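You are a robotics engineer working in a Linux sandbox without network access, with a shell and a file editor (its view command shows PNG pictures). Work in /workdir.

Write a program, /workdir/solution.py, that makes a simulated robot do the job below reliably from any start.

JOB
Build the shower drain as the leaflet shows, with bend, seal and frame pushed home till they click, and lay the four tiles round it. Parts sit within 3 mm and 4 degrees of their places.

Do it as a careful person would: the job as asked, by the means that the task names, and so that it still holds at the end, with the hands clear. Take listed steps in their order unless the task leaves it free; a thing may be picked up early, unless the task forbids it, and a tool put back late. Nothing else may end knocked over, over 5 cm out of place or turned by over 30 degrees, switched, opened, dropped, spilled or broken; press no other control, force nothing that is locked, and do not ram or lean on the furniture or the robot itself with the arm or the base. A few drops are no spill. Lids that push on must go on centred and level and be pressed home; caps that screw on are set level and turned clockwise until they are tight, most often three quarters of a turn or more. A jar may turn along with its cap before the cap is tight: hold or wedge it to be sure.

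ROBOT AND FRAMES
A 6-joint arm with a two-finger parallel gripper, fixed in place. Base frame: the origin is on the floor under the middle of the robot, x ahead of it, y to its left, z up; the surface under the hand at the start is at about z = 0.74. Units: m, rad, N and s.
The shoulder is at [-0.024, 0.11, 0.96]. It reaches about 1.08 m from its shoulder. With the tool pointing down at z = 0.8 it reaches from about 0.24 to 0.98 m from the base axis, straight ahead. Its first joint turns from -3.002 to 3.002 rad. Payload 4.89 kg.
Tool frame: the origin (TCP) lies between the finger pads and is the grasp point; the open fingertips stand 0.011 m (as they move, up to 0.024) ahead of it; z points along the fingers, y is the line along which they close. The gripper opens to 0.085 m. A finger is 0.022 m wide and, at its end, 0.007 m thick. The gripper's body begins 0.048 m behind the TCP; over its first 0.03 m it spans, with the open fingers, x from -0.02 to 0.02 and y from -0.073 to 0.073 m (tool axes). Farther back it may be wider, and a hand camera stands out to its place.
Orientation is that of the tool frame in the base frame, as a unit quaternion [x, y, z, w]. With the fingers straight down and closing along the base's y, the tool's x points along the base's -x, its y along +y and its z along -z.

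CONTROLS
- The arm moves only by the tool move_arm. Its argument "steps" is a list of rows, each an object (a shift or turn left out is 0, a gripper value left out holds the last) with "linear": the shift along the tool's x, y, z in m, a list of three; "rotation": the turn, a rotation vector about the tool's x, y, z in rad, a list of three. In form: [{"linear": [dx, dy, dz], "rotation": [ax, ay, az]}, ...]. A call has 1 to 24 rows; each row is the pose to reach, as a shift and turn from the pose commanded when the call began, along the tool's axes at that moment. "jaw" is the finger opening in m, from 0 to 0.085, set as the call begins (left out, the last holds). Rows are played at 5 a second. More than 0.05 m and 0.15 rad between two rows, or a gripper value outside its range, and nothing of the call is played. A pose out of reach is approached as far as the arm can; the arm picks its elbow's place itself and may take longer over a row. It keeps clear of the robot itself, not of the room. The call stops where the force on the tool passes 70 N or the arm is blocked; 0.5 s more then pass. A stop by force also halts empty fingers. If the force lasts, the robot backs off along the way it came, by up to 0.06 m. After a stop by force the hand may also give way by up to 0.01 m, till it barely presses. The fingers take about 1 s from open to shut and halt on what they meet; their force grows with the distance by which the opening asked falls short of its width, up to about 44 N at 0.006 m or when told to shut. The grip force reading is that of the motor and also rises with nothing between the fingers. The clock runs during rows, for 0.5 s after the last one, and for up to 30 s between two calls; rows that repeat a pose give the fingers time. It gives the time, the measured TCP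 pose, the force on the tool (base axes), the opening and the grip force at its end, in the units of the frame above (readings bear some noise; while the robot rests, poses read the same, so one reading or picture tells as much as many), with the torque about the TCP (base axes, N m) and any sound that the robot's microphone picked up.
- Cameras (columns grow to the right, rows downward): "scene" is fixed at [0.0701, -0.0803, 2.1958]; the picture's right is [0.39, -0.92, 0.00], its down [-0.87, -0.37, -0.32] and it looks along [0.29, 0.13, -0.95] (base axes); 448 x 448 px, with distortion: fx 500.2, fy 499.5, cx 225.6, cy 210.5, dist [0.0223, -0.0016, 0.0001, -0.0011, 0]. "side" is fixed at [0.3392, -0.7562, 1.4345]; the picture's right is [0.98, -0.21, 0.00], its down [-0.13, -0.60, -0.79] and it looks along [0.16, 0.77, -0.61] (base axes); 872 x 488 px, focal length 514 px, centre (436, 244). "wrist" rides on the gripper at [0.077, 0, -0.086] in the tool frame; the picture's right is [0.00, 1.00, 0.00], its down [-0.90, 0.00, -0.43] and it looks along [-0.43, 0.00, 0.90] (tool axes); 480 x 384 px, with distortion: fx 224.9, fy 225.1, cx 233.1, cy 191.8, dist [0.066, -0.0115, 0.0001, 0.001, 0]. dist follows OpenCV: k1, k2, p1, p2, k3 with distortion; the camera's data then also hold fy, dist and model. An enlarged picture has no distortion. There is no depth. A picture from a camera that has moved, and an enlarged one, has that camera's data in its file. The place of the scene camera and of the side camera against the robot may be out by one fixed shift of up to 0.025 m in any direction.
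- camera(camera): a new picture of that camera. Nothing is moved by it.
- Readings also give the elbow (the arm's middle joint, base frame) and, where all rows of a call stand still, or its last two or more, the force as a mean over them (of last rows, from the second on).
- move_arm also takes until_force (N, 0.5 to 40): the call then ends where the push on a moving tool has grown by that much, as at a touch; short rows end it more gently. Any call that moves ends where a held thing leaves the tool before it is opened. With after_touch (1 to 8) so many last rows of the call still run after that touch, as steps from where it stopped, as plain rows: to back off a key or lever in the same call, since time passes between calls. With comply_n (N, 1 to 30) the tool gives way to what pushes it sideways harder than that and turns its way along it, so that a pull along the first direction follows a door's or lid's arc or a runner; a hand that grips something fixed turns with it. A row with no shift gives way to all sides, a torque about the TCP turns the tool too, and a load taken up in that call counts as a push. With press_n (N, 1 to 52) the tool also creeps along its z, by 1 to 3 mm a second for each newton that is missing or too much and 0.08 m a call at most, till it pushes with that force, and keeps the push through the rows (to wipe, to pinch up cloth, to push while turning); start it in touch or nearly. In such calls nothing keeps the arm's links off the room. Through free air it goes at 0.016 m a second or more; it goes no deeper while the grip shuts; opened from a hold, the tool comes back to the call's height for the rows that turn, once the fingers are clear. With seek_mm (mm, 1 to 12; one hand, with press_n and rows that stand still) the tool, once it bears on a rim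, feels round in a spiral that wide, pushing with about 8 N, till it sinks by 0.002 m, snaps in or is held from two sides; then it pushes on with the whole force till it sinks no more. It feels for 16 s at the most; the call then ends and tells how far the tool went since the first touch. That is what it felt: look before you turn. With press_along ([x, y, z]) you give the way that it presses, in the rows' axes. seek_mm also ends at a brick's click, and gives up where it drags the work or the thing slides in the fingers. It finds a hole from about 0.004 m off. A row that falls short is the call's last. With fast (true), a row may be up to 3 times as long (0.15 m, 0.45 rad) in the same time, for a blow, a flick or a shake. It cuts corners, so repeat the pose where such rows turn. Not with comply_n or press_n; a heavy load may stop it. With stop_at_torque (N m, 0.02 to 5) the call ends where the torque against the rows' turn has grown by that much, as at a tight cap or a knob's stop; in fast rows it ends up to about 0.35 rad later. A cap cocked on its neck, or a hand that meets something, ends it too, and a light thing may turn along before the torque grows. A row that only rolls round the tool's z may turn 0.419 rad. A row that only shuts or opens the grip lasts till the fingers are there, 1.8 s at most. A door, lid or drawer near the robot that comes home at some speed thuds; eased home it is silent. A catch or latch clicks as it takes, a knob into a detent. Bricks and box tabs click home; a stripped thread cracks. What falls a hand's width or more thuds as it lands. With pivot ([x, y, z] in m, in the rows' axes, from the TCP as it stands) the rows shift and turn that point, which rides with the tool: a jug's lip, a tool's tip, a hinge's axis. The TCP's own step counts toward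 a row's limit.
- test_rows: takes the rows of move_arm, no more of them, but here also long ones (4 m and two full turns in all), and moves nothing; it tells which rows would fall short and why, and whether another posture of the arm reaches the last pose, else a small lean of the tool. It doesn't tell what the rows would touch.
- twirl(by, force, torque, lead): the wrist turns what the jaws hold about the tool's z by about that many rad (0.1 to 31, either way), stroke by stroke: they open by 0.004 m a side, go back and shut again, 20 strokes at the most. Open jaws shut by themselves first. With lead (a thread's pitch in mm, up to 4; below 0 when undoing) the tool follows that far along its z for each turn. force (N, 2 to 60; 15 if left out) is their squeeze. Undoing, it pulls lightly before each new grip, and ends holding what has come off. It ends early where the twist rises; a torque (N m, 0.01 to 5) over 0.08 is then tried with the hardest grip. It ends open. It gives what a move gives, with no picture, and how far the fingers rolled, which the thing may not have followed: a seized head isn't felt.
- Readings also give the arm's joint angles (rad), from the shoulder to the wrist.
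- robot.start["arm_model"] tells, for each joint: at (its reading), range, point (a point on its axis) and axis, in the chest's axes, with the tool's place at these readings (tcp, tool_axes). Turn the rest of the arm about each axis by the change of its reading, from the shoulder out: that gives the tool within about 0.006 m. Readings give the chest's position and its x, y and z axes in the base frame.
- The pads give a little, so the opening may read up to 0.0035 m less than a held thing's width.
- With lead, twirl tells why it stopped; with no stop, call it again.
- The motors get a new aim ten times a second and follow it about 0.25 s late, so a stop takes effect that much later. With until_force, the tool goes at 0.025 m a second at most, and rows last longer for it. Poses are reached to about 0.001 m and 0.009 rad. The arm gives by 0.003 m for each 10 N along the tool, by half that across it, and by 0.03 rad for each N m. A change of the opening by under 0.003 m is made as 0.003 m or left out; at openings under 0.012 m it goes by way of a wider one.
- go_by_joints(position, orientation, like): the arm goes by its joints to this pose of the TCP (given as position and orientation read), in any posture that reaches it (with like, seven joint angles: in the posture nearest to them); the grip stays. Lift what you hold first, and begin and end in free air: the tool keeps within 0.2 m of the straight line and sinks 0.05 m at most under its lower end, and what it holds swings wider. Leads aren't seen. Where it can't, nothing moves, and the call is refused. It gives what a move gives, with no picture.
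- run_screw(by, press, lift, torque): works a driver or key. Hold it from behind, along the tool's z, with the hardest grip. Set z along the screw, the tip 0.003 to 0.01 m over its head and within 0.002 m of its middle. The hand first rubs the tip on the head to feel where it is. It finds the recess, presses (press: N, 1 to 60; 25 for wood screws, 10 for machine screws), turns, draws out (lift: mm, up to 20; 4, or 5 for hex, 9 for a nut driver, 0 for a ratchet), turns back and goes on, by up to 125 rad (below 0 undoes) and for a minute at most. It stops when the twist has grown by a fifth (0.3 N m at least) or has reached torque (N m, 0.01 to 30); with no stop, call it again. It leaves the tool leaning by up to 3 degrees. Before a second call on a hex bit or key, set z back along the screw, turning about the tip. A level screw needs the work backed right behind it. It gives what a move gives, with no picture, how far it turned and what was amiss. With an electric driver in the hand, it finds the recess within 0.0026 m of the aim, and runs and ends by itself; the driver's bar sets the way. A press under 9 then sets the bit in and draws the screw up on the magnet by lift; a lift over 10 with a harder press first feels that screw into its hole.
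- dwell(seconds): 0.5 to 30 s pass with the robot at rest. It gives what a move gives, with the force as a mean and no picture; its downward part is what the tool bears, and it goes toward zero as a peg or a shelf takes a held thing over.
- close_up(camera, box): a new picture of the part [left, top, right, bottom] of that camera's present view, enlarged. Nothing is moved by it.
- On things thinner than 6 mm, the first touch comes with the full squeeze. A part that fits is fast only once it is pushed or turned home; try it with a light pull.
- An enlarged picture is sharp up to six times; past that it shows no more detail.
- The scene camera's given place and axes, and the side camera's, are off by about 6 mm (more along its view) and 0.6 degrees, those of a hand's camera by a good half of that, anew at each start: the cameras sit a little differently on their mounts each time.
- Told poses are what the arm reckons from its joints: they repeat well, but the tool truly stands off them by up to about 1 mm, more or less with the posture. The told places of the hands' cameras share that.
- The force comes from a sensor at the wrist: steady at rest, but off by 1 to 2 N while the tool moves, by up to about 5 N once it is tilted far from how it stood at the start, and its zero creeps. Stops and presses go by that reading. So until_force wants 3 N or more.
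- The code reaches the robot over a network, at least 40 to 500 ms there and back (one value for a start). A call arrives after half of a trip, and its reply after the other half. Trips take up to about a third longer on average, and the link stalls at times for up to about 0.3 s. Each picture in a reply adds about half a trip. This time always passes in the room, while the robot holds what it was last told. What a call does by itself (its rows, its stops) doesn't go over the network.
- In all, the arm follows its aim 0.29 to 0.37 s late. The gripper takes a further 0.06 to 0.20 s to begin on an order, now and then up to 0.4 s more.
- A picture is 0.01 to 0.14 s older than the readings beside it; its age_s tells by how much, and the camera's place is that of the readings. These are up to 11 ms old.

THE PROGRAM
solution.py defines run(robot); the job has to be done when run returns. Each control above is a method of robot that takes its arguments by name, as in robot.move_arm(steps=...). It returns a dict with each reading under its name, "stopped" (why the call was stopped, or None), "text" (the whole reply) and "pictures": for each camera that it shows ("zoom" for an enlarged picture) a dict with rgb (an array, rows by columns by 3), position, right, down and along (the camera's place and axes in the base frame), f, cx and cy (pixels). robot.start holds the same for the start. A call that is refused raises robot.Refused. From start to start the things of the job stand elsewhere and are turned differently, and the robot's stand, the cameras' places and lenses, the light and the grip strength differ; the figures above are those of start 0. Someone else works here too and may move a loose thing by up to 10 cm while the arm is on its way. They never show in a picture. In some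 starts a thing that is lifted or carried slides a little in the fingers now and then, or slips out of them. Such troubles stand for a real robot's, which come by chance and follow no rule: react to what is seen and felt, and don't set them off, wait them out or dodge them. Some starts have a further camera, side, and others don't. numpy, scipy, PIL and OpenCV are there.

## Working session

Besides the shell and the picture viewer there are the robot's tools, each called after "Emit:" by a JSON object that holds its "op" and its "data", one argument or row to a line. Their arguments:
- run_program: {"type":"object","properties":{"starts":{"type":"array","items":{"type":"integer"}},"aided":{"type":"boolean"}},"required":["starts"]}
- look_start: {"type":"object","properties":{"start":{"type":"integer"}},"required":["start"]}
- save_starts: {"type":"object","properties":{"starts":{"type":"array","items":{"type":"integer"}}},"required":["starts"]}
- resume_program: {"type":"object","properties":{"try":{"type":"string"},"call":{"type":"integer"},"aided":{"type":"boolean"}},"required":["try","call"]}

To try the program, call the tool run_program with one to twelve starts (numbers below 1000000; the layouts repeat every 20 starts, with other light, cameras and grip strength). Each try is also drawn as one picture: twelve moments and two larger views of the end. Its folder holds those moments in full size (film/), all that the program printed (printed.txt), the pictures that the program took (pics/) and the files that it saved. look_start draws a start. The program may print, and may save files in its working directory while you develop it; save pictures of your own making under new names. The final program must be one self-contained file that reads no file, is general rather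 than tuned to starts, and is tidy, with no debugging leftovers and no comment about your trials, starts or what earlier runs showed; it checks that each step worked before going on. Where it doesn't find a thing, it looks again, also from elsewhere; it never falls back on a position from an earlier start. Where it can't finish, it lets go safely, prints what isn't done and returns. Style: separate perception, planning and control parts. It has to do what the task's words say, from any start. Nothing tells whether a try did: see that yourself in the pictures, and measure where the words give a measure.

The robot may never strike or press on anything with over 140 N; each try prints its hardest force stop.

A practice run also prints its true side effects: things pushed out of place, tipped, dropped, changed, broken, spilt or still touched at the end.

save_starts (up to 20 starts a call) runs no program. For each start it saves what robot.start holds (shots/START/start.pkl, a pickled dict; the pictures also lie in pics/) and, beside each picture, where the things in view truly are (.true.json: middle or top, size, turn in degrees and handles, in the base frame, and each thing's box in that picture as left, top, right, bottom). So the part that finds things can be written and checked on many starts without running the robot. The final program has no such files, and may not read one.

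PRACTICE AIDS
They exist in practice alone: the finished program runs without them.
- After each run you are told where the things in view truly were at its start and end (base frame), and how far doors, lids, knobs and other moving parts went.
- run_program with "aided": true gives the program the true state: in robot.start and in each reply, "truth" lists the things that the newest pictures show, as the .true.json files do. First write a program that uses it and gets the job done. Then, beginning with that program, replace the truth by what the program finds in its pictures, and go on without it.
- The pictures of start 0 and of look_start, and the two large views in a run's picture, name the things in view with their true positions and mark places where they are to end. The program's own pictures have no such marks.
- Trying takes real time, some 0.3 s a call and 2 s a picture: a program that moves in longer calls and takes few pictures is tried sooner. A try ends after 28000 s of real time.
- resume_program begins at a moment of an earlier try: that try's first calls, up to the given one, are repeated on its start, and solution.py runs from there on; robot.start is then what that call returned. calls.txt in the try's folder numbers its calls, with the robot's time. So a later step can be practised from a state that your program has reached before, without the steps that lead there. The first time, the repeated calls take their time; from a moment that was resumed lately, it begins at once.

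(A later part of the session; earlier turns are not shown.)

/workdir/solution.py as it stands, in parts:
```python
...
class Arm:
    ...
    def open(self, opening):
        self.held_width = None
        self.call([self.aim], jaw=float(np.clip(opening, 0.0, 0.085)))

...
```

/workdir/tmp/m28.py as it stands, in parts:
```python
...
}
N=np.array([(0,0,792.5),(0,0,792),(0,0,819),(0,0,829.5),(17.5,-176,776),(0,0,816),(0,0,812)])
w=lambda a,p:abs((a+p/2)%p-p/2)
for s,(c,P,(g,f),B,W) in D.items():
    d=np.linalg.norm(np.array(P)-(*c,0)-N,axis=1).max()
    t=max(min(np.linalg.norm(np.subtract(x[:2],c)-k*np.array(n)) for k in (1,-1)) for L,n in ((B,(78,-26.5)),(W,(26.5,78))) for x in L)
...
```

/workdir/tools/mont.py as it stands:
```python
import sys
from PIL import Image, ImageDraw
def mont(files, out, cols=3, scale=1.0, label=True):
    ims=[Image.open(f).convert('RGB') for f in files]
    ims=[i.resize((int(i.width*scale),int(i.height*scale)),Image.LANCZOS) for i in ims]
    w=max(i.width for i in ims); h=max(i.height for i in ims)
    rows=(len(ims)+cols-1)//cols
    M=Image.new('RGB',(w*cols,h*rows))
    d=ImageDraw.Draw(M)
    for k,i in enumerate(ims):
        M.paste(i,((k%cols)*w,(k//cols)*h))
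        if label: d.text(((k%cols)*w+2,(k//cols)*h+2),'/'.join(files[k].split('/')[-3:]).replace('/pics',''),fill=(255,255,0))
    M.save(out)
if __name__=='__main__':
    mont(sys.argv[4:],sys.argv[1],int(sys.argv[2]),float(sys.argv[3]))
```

Emit:
{"op": "run_program", "data": {
  "starts": [220,221,222,223,224,225,226,227,228,229]
}}

```text
start 220: the program ran to its end; ended at 671 s after 371 calls; force stops 0; side effects: none; picture: runs/029_start220/film.png
truly, at the start (base frame, m): trap cup middle [0.65, -0.292, 0.772], turned 42.0 degrees; dip tube middle [0.636, -0.391, 0.761], turned 81.0 degrees; hair sieve middle [0.568, -0.149, 0.746], turned -88.0 degrees; drain grate middle [0.418, -0.326, 0.76], turned -82.0 degrees; blue floor tile middle [0.321, 0.36, 0.745], turned -32.0 degrees; white floor tile middle [0.57, 0.236, 0.745], turned 25.0 degrees; blue floor tile middle [0.412, 0.056, 0.745], turned 104.0 degrees; white floor tile middle [0.637, 0.339, 0.745], turned 3.0 degrees; waste bend middle [0.536, 0.534, 0.765], turned 48.0 degrees; lip seal middle [0.659, -0.164, 0.746], turned -95.0 degrees; drain frame middle [0.363, -0.163, 0.76], turned -58.0 degrees; grate rest middle [0.418, -0.326, 0.749], turned -82.0 degrees; shower drain leaflet middle [0.878, -0.045, 0.873], turned -90.0 degrees
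truly, at the end (base frame, m): trap cup middle [0.631, 0.027, 0.793], turned 69.0 degrees; dip tube middle [0.63, 0.027, 0.792], turned 114.0 degrees; hair sieve middle [0.631, 0.027, 0.819], turned -73.0 degrees; drain grate middle [0.631, 0.027, 0.83], turned -90.0 degrees; blue floor tile middle [0.708, 0.001, 0.827], turned -90.0 degrees; white floor tile middle [0.604, -0.051, 0.827], turned 0.0 degrees; blue floor tile middle [0.552, 0.053, 0.827], turned 90.0 degrees; white floor tile middle [0.657, 0.105, 0.827], turned 0.0 degrees; waste bend middle [0.648, -0.149, 0.776], turned 11.0 degrees; lip seal middle [0.63, 0.027, 0.816], turned -90.0 degrees; drain frame middle [0.63, 0.027, 0.812], turned 0.0 degrees; shower drain leaflet middle [0.878, -0.045, 0.873], turned -90.0 degrees
truly, parts that move: panel lift winch crank turns from 0 (shut) to 4320 (open) degrees: -0 at the start, -0 to -0 on the way, -0 at the end
The drain is built and the tiles are laid.

start 221: the program ran to its end; ended at 693 s after 352 calls; force stops 0; side effects: none; picture: runs/029_start221/film.png
truly, at the start (base frame, m): trap cup middle [0.705, -0.243, 0.772], turned 29.0 degrees; dip tube middle [0.557, -0.344, 0.761], turned -128.0 degrees; hair sieve middle [0.698, -0.365, 0.746], turned 167.0 degrees; drain grate middle [0.407, -0.404, 0.76], turned -89.0 degrees; blue floor tile middle [0.487, 0.419, 0.745], turned 8.0 degrees; white floor tile middle [0.417, 0.047, 0.745], turned 64.0 degrees; blue floor tile middle [0.451, 0.258, 0.745], turned 68.0 degrees; white floor tile middle [0.632, 0.284, 0.745], turned 93.0 degrees; waste bend middle [0.571, 0.576, 0.765], turned 17.0 degrees; lip seal middle [0.36, -0.108, 0.746], turned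 76.0 degrees; drain frame middle [0.548, -0.202, 0.76], turned -106.0 degrees; grate rest middle [0.407, -0.404, 0.749], turned -89.0 degrees
truly, at the end (base frame, m): trap cup middle [0.63, 0.027, 0.793], turned 49.0 degrees; dip tube middle [0.63, 0.027, 0.792], turned -85.0 degrees; hair sieve middle [0.63, 0.028, 0.819], turned -163.0 degrees; drain grate middle [0.631, 0.027, 0.83], turned -90.0 degrees; blue floor tile middle [0.708, 0.001, 0.827], turned -90.0 degrees; white floor tile middle [0.657, 0.105, 0.827], turned 180.0 degrees; blue floor tile middle [0.551, 0.054, 0.827], turned 90.0 degrees; white floor tile middle [0.603, -0.051, 0.827], turned 0.0 degrees; waste bend middle [0.648, -0.149, 0.776], turned 42.0 degrees; lip seal middle [0.63, 0.027, 0.816], turned 102.0 degrees; drain frame middle [0.63, 0.027, 0.812], turned -90.0 degrees; shower drain leaflet middle [0.888, -0.019, 0.873], turned -91.0 degrees
The drain is built and the tiles are laid.

start 222: the program ran to its end; ended at 765 s after 372 calls; force stops 0; side effects: none; picture: runs/029_start222/film.png
truly, at the start (base frame, m): trap cup middle [0.786, -0.48, 0.772], turned 78.0 degrees; dip tube middle [0.466, -0.215, 0.761], turned 133.0 degrees; hair sieve middle [0.75, -0.269, 0.746], turned -163.0 degrees; drain grate middle [0.504, -0.393, 0.76], turned -70.0 degrees; blue floor tile middle [0.595, 0.444, 0.745], turned -8.0 degrees; white floor tile middle [0.528, 0.246, 0.745], turned 20.0 degrees; blue floor tile middle [0.736, 0.26, 0.745], turned 113.0 degrees; white floor tile middle [0.584, 0.361, 0.745], turned -3.0 degrees; waste bend middle [0.634, 0.541, 0.765], turned 48.0 degrees; lip seal middle [0.5, 0.104, 0.746], turned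 -16.0 degrees; drain frame middle [0.525, -0.044, 0.76], turned 105.0 degrees; grate rest middle [0.504, -0.393, 0.749], turned -70.0 degrees; rose cover middle [0.618, -0.545, 0.745], turned -90.0 degrees
truly, at the end (base frame, m): trap cup middle [0.78, 0.026, 0.793], turned 113.0 degrees; dip tube middle [0.78, 0.026, 0.792], turned 167.0 degrees; hair sieve middle [0.78, 0.026, 0.819], turned -133.0 degrees; drain grate middle [0.781, 0.026, 0.83], turned -90.0 degrees; blue floor tile middle [0.858, 0.0, 0.827], turned -90.0 degrees; white floor tile middle [0.807, 0.105, 0.827], turned 0.0 degrees; blue floor tile middle [0.702, 0.053, 0.827], turned 90.0 degrees; white floor tile middle [0.753, -0.053, 0.827], turned 0.0 degrees; waste bend middle [0.797, -0.149, 0.776], turned 177.0 degrees; drain frame middle [0.78, 0.027, 0.812], turned 90.0 degrees; shower drain leaflet middle [1.031, 0.031, 0.873], turned -90.0 degrees
truly, parts that move: panel lift winch crank turns from 0 (shut) to 4320 (open) degrees: -0 at the start, -0 to -0 on the way, -0 at the end
white tile: it slipped out of the fingers
The drain is built and the tiles are laid.

start 223: the program ran to its end; ended at 697 s after 374 calls; force stops 0; side effects: none; picture: runs/029_start223/film.png
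truly, at the start (base frame, m): trap cup middle [0.505, -0.748, 0.772], turned -84.0 degrees; dip tube middle [0.522, -0.624, 0.761], turned -32.0 degrees; hair sieve middle [0.473, -0.562, 0.746], turned 129.0 degrees; drain grate middle [0.183, -0.66, 0.76], turned -110.0 degrees; blue floor tile middle [0.896, -0.129, 0.745], turned -53.0 degrees; white floor tile middle [0.623, -0.167, 0.745], turned 139.0 degrees; blue floor tile middle [0.46, -0.26, 0.745], turned -146.0 degrees; white floor tile middle [0.767, -0.299, 0.745], turned -67.0 degrees; waste bend middle [0.931, -0.013, 0.765], turned 0.0 degrees; lip seal middle [0.383, -0.447, 0.746], turned -4.0 degrees; drain frame middle [0.232, -0.392, 0.76], turned 105.0 degrees; grate rest middle [0.183, -0.66, 0.749], turned -110.0 degrees
truly, at the end (base frame, m): trap cup middle [0.641, -0.462, 0.792], turned -74.0 degrees; dip tube middle [0.641, -0.462, 0.792], turned -17.0 degrees; hair sieve middle [0.641, -0.461, 0.819], turned 144.0 degrees; drain grate middle [0.641, -0.463, 0.83], turned -134.0 degrees; blue floor tile middle [0.678, -0.536, 0.827], turned -135.0 degrees; white floor tile middle [0.567, -0.498, 0.827], turned 135.0 degrees; blue floor tile middle [0.605, -0.388, 0.827], turned -135.0 degrees; white floor tile middle [0.716, -0.425, 0.827], turned -45.0 degrees; waste bend middle [0.529, -0.599, 0.776], turned -44.0 degrees; lip seal middle [0.641, -0.462, 0.816], turned 9.0 degrees; drain frame middle [0.641, -0.462, 0.812], turned 136.0 degrees; shower drain leaflet middle [0.808, -0.683, 0.873], turned -132.0 degrees
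white tile: it slipped out of the fingers
The drain is built and the tiles are laid.

start 224: the program ran to its end; ended at 759 s after 362 calls; force stops 0; side effects: none; picture: runs/029_start224/film.png
truly, at the start (base frame, m): trap cup middle [0.751, -0.355, 0.772], turned 162.0 degrees; dip tube middle [0.627, -0.449, 0.761], turned -101.0 degrees; hair sieve middle [0.424, 0.049, 0.746], turned -110.0 degrees; drain grate middle [0.396, -0.345, 0.76], turned -96.0 degrees; blue floor tile middle [0.318, 0.34, 0.745], turned -120.0 degrees; white floor tile middle [0.528, 0.291, 0.745], turned 0.0 degrees; blue floor tile middle [0.548, 0.204, 0.745], turned 0.0 degrees; white floor tile middle [0.538, 0.365, 0.745], turned 177.0 degrees; waste bend middle [0.473, 0.572, 0.765], turned 67.0 degrees; lip seal middle [0.361, -0.114, 0.746], turned 69.0 degrees; drain frame middle [0.598, -0.214, 0.76], turned 28.0 degrees; grate rest middle [0.396, -0.345, 0.749], turned -96.0 degrees; shower drain leaflet middle [0.895, 0.007, 0.873], turned -94.0 degrees
truly, at the end (base frame, m): trap cup middle [0.631, 0.027, 0.793], turned -168.0 degrees; dip tube middle [0.63, 0.027, 0.792], turned -60.0 degrees; hair sieve middle [0.631, 0.027, 0.819], turned -110.0 degrees; drain grate middle [0.631, 0.027, 0.83], turned -90.0 degrees; blue floor tile middle [0.552, 0.054, 0.827], turned -90.0 degrees; white floor tile middle [0.604, -0.051, 0.827], turned 0.0 degrees; blue floor tile middle [0.708, 0.0, 0.827], turned -90.0 degrees; white floor tile middle [0.657, 0.106, 0.827], turned 180.0 degrees; waste bend middle [0.648, -0.149, 0.776], turned 178.0 degrees; lip seal middle [0.63, 0.027, 0.816], turned 102.0 degrees; drain frame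 middle [0.63, 0.027, 0.812], turned 90.0 degrees; shower drain leaflet middle [0.895, 0.007, 0.873], turned -94.0 degrees
The drain is built and the tiles are laid.

start 225: the program ran to its end; ended at 681 s after 355 calls; force stops 0; side effects: none; picture: runs/029_start225/film.png
truly, at the start (base frame, m): trap cup middle [0.269, -0.207, 0.772], turned -147.0 degrees; dip tube middle [0.527, -0.363, 0.761], turned -80.0 degrees; hair sieve middle [0.743, -0.181, 0.746], turned -48.0 degrees; drain grate middle [0.401, -0.383, 0.76], turned -95.0 degrees; blue floor tile middle [0.503, 0.499, 0.745], turned -6.0 degrees; white floor tile middle [0.574, 0.249, 0.745], turned -2.0 degrees; blue floor tile middle [0.399, 0.236, 0.745], turned -100.0 degrees; white floor tile middle [0.638, 0.366, 0.745], turned 36.0 degrees; waste bend middle [0.515, 0.641, 0.765], turned 39.0 degrees; lip seal middle [0.394, 0.002, 0.746], turned -31.0 degrees; drain frame middle [0.512, -0.212, 0.76], turned -108.0 degrees
truly, at the end (base frame, m): trap cup middle [0.63, 0.077, 0.792], turned -87.0 degrees; dip tube middle [0.63, 0.077, 0.792], turned -28.0 degrees; hair sieve middle [0.63, 0.077, 0.819], turned -33.0 degrees; drain grate middle [0.631, 0.076, 0.83], turned -88.0 degrees; blue floor tile middle [0.709, 0.05, 0.827], turned -90.0 degrees; white floor tile middle [0.603, -0.002, 0.827], turned 0.0 degrees; blue floor tile middle [0.551, 0.103, 0.827], turned -90.0 degrees; white floor tile middle [0.656, 0.156, 0.827], turned 0.0 degrees; waste bend middle [0.648, -0.099, 0.776], turned -100.0 degrees; lip seal middle [0.63, 0.077, 0.816], turned -17.0 degrees; drain frame middle [0.63, 0.077, 0.812], turned -88.0 degrees; shower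 drain leaflet middle [0.885, 0.105, 0.873], turned -92.0 degrees
truly, parts that move: panel lift winch crank turns from 0 (shut) to 4320 (open) degrees: -0 at the start, -0 to -0 on the way, -0 at the end
white tile: it does not come down on the floor piece
The drain is built and the tiles are laid.

start 226: the program ran to its end; ended at 703 s after 410 calls; force stops 0; side effects: none; picture: runs/029_start226/film.png
truly, at the start (base frame, m): trap cup middle [0.686, -0.251, 0.772], turned 55.0 degrees; dip tube middle [0.707, -0.476, 0.761], turned -140.0 degrees; hair sieve middle [0.782, -0.281, 0.746], turned -167.0 degrees; drain grate middle [0.553, -0.475, 0.76], turned -116.0 degrees; blue floor tile middle [0.642, 0.403, 0.745], turned 4.0 degrees; white floor tile middle [0.713, 0.171, 0.745], turned -180.0 degrees; blue floor tile middle [0.48, 0.108, 0.745], turned 19.0 degrees; white floor tile middle [0.572, 0.301, 0.745], turned -3.0 degrees; waste bend middle [0.559, 0.525, 0.765], turned 16.0 degrees; lip seal middle [0.458, -0.023, 0.746], turned -137.0 degrees; drain frame middle [0.458, -0.247, 0.76], turned 164.0 degrees; shower drain leaflet middle [0.988, -0.055, 0.873], turned -97.0 degrees
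truly, at the end (base frame, m): trap cup middle [0.731, -0.023, 0.792], turned 94.0 degrees; dip tube middle [0.73, -0.023, 0.792], turned -106.0 degrees; hair sieve middle [0.73, -0.022, 0.819], turned -153.0 degrees; drain grate middle [0.731, -0.023, 0.83], turned -91.0 degrees; blue floor tile middle [0.651, 0.004, 0.827], turned -90.0 degrees; white floor tile middle [0.703, -0.101, 0.827], turned 180.0 degrees; blue floor tile middle [0.808, -0.049, 0.827], turned 90.0 degrees; white floor tile middle [0.756, 0.056, 0.827], turned 0.0 degrees; waste bend middle [0.748, -0.199, 0.776], turned 4.0 degrees; lip seal middle [0.73, -0.023, 0.816], turned -134.0 degrees; drain frame middle [0.73, -0.023, 0.812], turned 179.0 degrees; shower drain leaflet middle [0.988, -0.055, 0.873], turned -97.0 degrees
truly, parts that move: panel lift winch crank turns from 0 (shut) to 4320 (open) degrees: -0 at the start, -0 to -0 on the way, -0 at the end
bend: it slipped out of the fingers
trap cup: it slipped out of the fingers
The drain is built and the tiles are laid.

start 227: the program ran to its end; ended at 886 s after 408 calls; force stops 0; side effects: none; picture: runs/029_start227/film.png
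truly, at the start (base frame, m): trap cup middle [0.777, -0.375, 0.772], turned -71.0 degrees; dip tube middle [0.84, -0.106, 0.761], turned -142.0 degrees; hair sieve middle [0.728, -0.205, 0.746], turned 49.0 degrees; drain grate middle [0.577, -0.376, 0.76], turned -114.0 degrees; blue floor tile middle [0.513, 0.598, 0.745], turned -82.0 degrees; white floor tile middle [0.546, 0.175, 0.745], turned -133.0 degrees; blue floor tile middle [0.855, 0.495, 0.745], turned -177.0 degrees; white floor tile middle [0.624, 0.43, 0.745], turned 3.0 degrees; waste bend middle [0.63, 0.598, 0.765], turned 56.0 degrees; lip seal middle [0.577, -0.05, 0.746], turned 171.0 degrees; drain frame middle [0.572, -0.199, 0.76], turned -109.0 degrees
truly, at the end (base frame, m): trap cup middle [0.78, 0.077, 0.792], turned -30.0 degrees; dip tube middle [0.78, 0.077, 0.792], turned -135.0 degrees; hair sieve middle [0.78, 0.077, 0.819], turned 78.0 degrees; drain grate middle [0.781, 0.077, 0.83], turned -90.0 degrees; blue floor tile middle [0.858, 0.052, 0.827], turned -90.0 degrees; white floor tile middle [0.753, -0.001, 0.827], turned 180.0 degrees; blue floor tile middle [0.702, 0.104, 0.827], turned 90.0 degrees; white floor tile middle [0.807, 0.156, 0.827], turned 0.0 degrees; waste bend middle [0.798, -0.099, 0.776], turned 103.0 degrees; lip seal middle [0.78, 0.077, 0.816], turned -179.0 degrees; drain frame middle [0.78, 0.077, 0.812], turned -90.0 degrees; shower drain leaflet middle [1.04, 0.1, 0.873], turned -96.0 degrees
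truly, parts that move: panel lift winch crank turns from 0 (shut) to 4320 (open) degrees: -0 at the start, -0 to -0 on the way, -0 at the end
white tile: it slipped out of the fingers
The drain is built and the tiles are laid.

start 228: the program ran to its end; ended at 767 s after 367 calls; force stops 0; side effects: none; picture: runs/029_start228/film.png
truly, at the start (base frame, m): trap cup middle [0.745, -0.078, 0.772], turned -51.0 degrees; dip tube middle [0.652, -0.304, 0.761], turned 171.0 degrees; hair sieve middle [0.476, 0.153, 0.746], turned 48.0 degrees; drain grate middle [0.514, -0.326, 0.76], turned -63.0 degrees; blue floor tile middle [0.578, 0.536, 0.745], turned -4.0 degrees; white floor tile middle [0.635, 0.4, 0.745], turned 5.0 degrees; blue floor tile middle [0.495, 0.305, 0.745], turned -165.0 degrees; white floor tile middle [0.33, 0.432, 0.745], turned -127.0 degrees; waste bend middle [0.584, 0.645, 0.765], turned 83.0 degrees; lip seal middle [0.446, 0.029, 0.746], turned -157.0 degrees; drain frame middle [0.411, -0.134, 0.76], turned -107.0 degrees; grate rest middle [0.514, -0.326, 0.749], turned -63.0 degrees
truly, at the end (base frame, m): trap cup middle [0.68, 0.127, 0.793], turned -43.0 degrees; dip tube middle [0.68, 0.127, 0.792], turned -142.0 degrees; hair sieve middle [0.68, 0.127, 0.819], turned 48.0 degrees; drain grate middle [0.681, 0.126, 0.83], turned -90.0 degrees; blue floor tile middle [0.602, 0.154, 0.827], turned -90.0 degrees; white floor tile middle [0.654, 0.049, 0.827], turned 0.0 degrees; blue floor tile middle [0.758, 0.101, 0.827], turned 90.0 degrees; white floor tile middle [0.706, 0.206, 0.827], turned 180.0 degrees; waste bend middle [0.697, -0.049, 0.776], turned 173.0 degrees; lip seal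 middle [0.68, 0.127, 0.816], turned -143.0 degrees; drain frame middle [0.68, 0.127, 0.812], turned -90.0 degrees; shower drain leaflet middle [0.961, 0.132, 0.873], turned -91.0 degrees
seal: the fingers closed to 0 mm, not 9 mm
The drain is built and the tiles are laid.

start 229: the program ran to its end; ended at 597 s after 323 calls; force stops 0; side effects: none; picture: runs/029_start229/film.png
truly, at the start (base frame, m): trap cup middle [0.364, -0.199, 0.772], turned 178.0 degrees; dip tube middle [0.728, -0.482, 0.761], turned -99.0 degrees; hair sieve middle [0.679, -0.38, 0.746], turned -79.0 degrees; drain grate middle [0.527, -0.502, 0.76], turned -61.0 degrees; blue floor tile middle [0.539, 0.339, 0.745], turned 6.0 degrees; white floor tile middle [0.51, 0.117, 0.745], turned -9.0 degrees; blue floor tile middle [0.744, 0.147, 0.745], turned -123.0 degrees; white floor tile middle [0.572, 0.25, 0.745], turned 0.0 degrees; waste bend middle [0.608, 0.473, 0.765], turned 43.0 degrees; lip seal middle [0.459, -0.045, 0.746], turned -125.0 degrees; drain frame middle [0.545, -0.342, 0.76], turned 4.0 degrees
truly, at the end (base frame, m): trap cup middle [0.68, -0.073, 0.793], turned -143.0 degrees; dip tube middle [0.681, -0.073, 0.792], turned -69.0 degrees; hair sieve middle [0.68, -0.073, 0.819], turned -49.0 degrees; drain grate middle [0.681, -0.074, 0.83], turned -90.0 degrees; blue floor tile middle [0.759, -0.099, 0.827], turned -90.0 degrees; white floor tile middle [0.708, 0.005, 0.827], turned 0.0 degrees; blue floor tile middle [0.602, -0.046, 0.827], turned -90.0 degrees; white floor tile middle [0.653, -0.151, 0.827], turned 0.0 degrees; waste bend middle [0.698, -0.249, 0.776], turned 6.0 degrees; lip seal middle [0.68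, -0.073, 0.816], turned -124.0 degrees; drain frame middle [0.68, -0.073, 0.812], turned 90.0 degrees; shower drain leaflet middle [0.954, -0.106, 0.873], turned -91.0 degrees
truly, parts that move: panel lift winch crank turns from 0 (shut) to 4320 (open) degrees: -0 at the start, -0 to -0 on the way, -0 at the end
The drain is built and the tiles are laid.
```

```bash
cd /workdir
python - <<'E'
src=open('/workdir/tmp/m28.py').read()
a=src.index('D={'); b=src.index('N=np.array')
D='''D={
220:((630,27),[(631,27,793),(630,27,792),(631,27,819),(631,27,830),(648,-149,776),(630,27,816),(630,27,812)],(-90,0),[(708,1,-90),(552,53,90)],[(604,-51,0),(657,105,0)]),
221:((630,27),[(630,27,793),(630,27,792),(630,28,819),(631,27,830),(648,-149,776),(630,27,816),(630,27,812)],(-90,-90),[(708,1,-90),(551,54,90)],[(657,105,180),(603,-51,0)]),
222:((780,27),[(780,26,793),(780,26,792),(780,26,819),(781,26,830),(797,-149,776),(np.nan,)*3,(780,27,812)],(-90,90),[(858,0,-90),(702,53,90)],[(807,105,0),(753,-53,0)]),
224:((630,27),[(631,27,793),(630,27,792),(631,27,819),(631,27,830),(648,-149,776),(630,27,816),(630,27,812)],(-90,90),[(552,54,-90),(708,0,-90)],[(604,-51,0),(657,106,180)]),
225:((630,77),[(630,77,792),(630,77,792),(630,77,819),(631,76,830),(648,-99,776),(630,77,816),(630,77,812)],(-88,-88),[(709,50,-90),(551,103,-90)],[(603,-2,0),(656,156,0)]),
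226:((730,-23),[(731,-23,792),(730,-23,792),(730,-22,819),(731,-23,830),(748,-199,776),(730,-23,816),(730,-23,812)],(-91,179),[(651,4,-90),(808,-49,90)],[(703,-101,180),(756,56,0)]),
227:((780,77),[(780,77,792),(780,77,792),(780,77,819),(781,77,830),(798,-99,776),(780,77,816),(780,77,812)],(-90,-90),[(858,52,-90),(702,104,90)],[(753,-1,180),(807,156,0)]),
228:((680,127),[(680,127,793),(680,127,792),(680,127,819),(681,126,830),(697,-49,776),(680,127,816),(680,127,812)],(-90,-90),[(602,154,-90),(758,101,90)],[(654,49,0),(706,206,180)]),
229:((680,-73),[(680,-73,793),(681,-73,792),(680,-73,819),(681,-74,830),(698,-249,776),(680,-73,816),(680,-73,812)],(-90,90),[(759,-99,-90),(602,-46,-90)],[(708,5,0),(653,-151,0)]),
}
R=np.array([[1,-1],[1,1]])/2**.5; r=lambda p,k=0:(*R@np.subtract(p[:2],(641,-462)),p[2]+k)
D[223]=((0,0),[r(p) for p in [(641,-462,792),(641,-462,792),(641,-461,819),(641,-463,830),(529,-599,776),(641,-462,816),(641,-462,812)]],(-134+45,136+45),[r(p,45) for p in [(678,-536,-135),(605,-388,-135)]],[r(p,45) for p in [(567,-498,135),(716,-425,-45)]])
'''
exec((src[:a]+D+src[b:]).replace("np.linalg.norm(np.array(P)-(*c,0)-N,axis=1).max()","np.nanmax(np.linalg.norm(np.array(P)-(*c,0)-N,axis=1))"))
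E
python tools/mont.py tmp/a.png 5 0.75 $(ls runs/029_start222/pics/*zoom.png | sed -n 6,20p); cmp solution.py runs/029_start229/solution.py && cmp solution.py runs/028_start210/solution.py && echo same file; grep -n "#" solution.py | grep -v "=====" | cut -c1-150
```

```text
220 drain parts 1.1 mm, tiles 0.5 mm, turn 0 deg
221 drain parts 1.1 mm, tiles 1.1 mm, turn 0 deg
222 drain parts 1.5 mm, tiles 2.1 mm, turn 0 deg
224 drain parts 1.1 mm, tiles 1.1 mm, turn 0 deg
225 drain parts 1.5 mm, tiles 1.1 mm, turn 2 deg
226 drain parts 1.1 mm, tiles 1.1 mm, turn 1 deg
227 drain parts 1.1 mm, tiles 1.5 mm, turn 0 deg
228 drain parts 1.5 mm, tiles 1.1 mm, turn 0 deg
229 drain parts 1.5 mm, tiles 1.5 mm, turn 0 deg
223 drain parts 1.1 mm, tiles 1.3 mm, turn 1 deg
same file
20:# Geometry
110:        self.skin = np.zeros((0, 3))  # where its colour is read
111:        self.hull = np.zeros((0, 3))  # points all over its surface
112:        self.solids = []  # functions that tell which points lie inside
113:        self.flanks = []  # round walls, whose outline depends on the viewpoint
312:    shape.spacing = 2  # the short ends need more points, as they alone tell the place along x
366:    pose: np.ndarray  # in the part's axes; the fingers close along its y
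367:    width: float  # what the opening reads when the part is held
368:    depth: float  # how far the fingertips reach past it
369:    fits: bool  # whether the part can go to its seat when held there from straight above
389:    period: float  # the spin after which it looks the same; 0 if it is round
391:    tint: tuple = ANY  # the range of its blueness, against that of the floor piece
392:    back_tint: tuple = None  # the same for its underside, if that differs
393:    shade: tuple = ANY  # the range of its brightness, against that of the picture
394:    stands_on: tuple = (0.0,)  # the heights over the bench at which it may be laid out
395:    reversible: bool = False  # whether it is the same when turned over
457:SOCKETS_SWAPPED = turn(np.pi * unit(Y - X))  # turned over like this, the bend looks the same
460:# The leaflet's steps in their order, each with the part's place in the floor piece's axes.
475:# Perception
623:    in_sight: float  # the share of the edges that lie in the picture and clear of the fingers
838:    droop = [0.07 * np.sign(held[1, 3]) * X] if abs(held[1, 3]) > 0.025 else []  # a ring held by its wall
940:# Planning
995:        sideways = pose[:3, 2] @ spin(self.bearing(pose))[:3, 1]  # leaning far, the hand meets the forearm
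1062:    seat: np.ndarray  # where it belongs
1063:    pose: np.ndarray = None  # where it was last seen or let go
1064:    lost: bool = True  # it has not been seen since it may have moved
1065:    upside_down: bool = False  # known to be so, though it does not show
1103:    fits: bool  # whether the part can go to its seat with it
1387:# Control
1393:    GIVE = 0.0003  # how far the arm yields for each newton
1394:    DRAG_LAG = np.array([0.0012, 0.0033, 0.0012])  # how far dragging fingertips trail, along the tool's axes
1401:        self.idle_force = self.force  # what the sensor last read in free air
1517:# The job
1529:        self.held = None  # the part in the hand
1530:        self.hold = None  # the tool's pose in that part's axes
1540:        with suppress(Setback):  # a picture from short of that point serves as well
1783:        self.go_over(goal @ self.hold @ shift(0.008))  # off the seat's edges, which look like the part's
```

View /workdir/tmp/a.png

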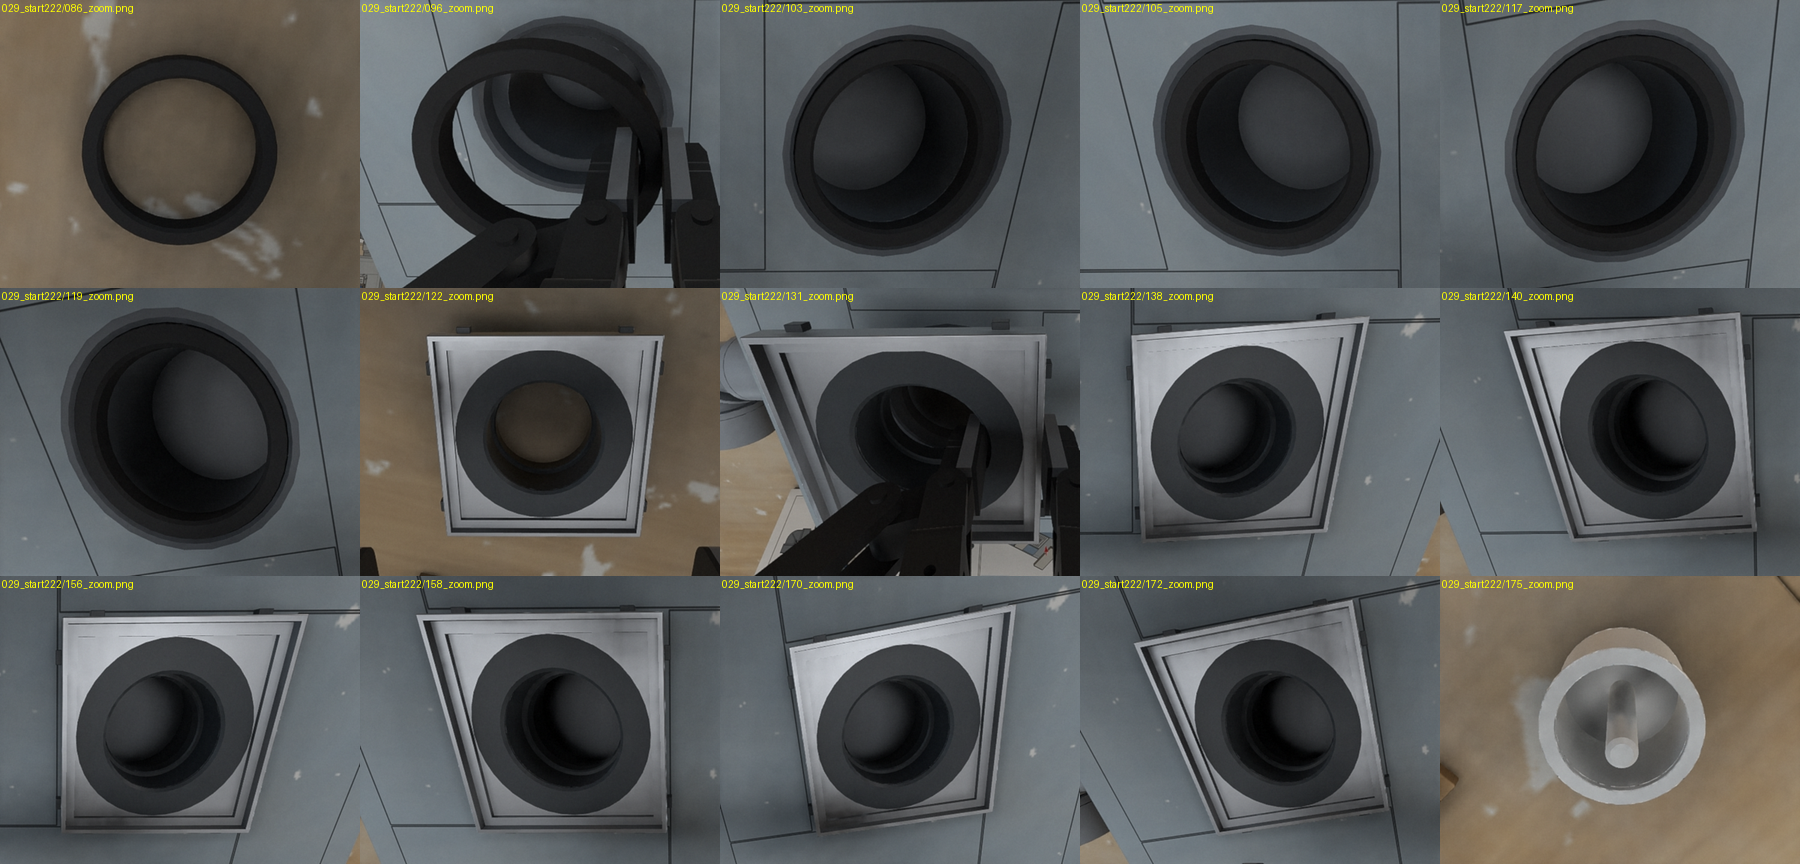

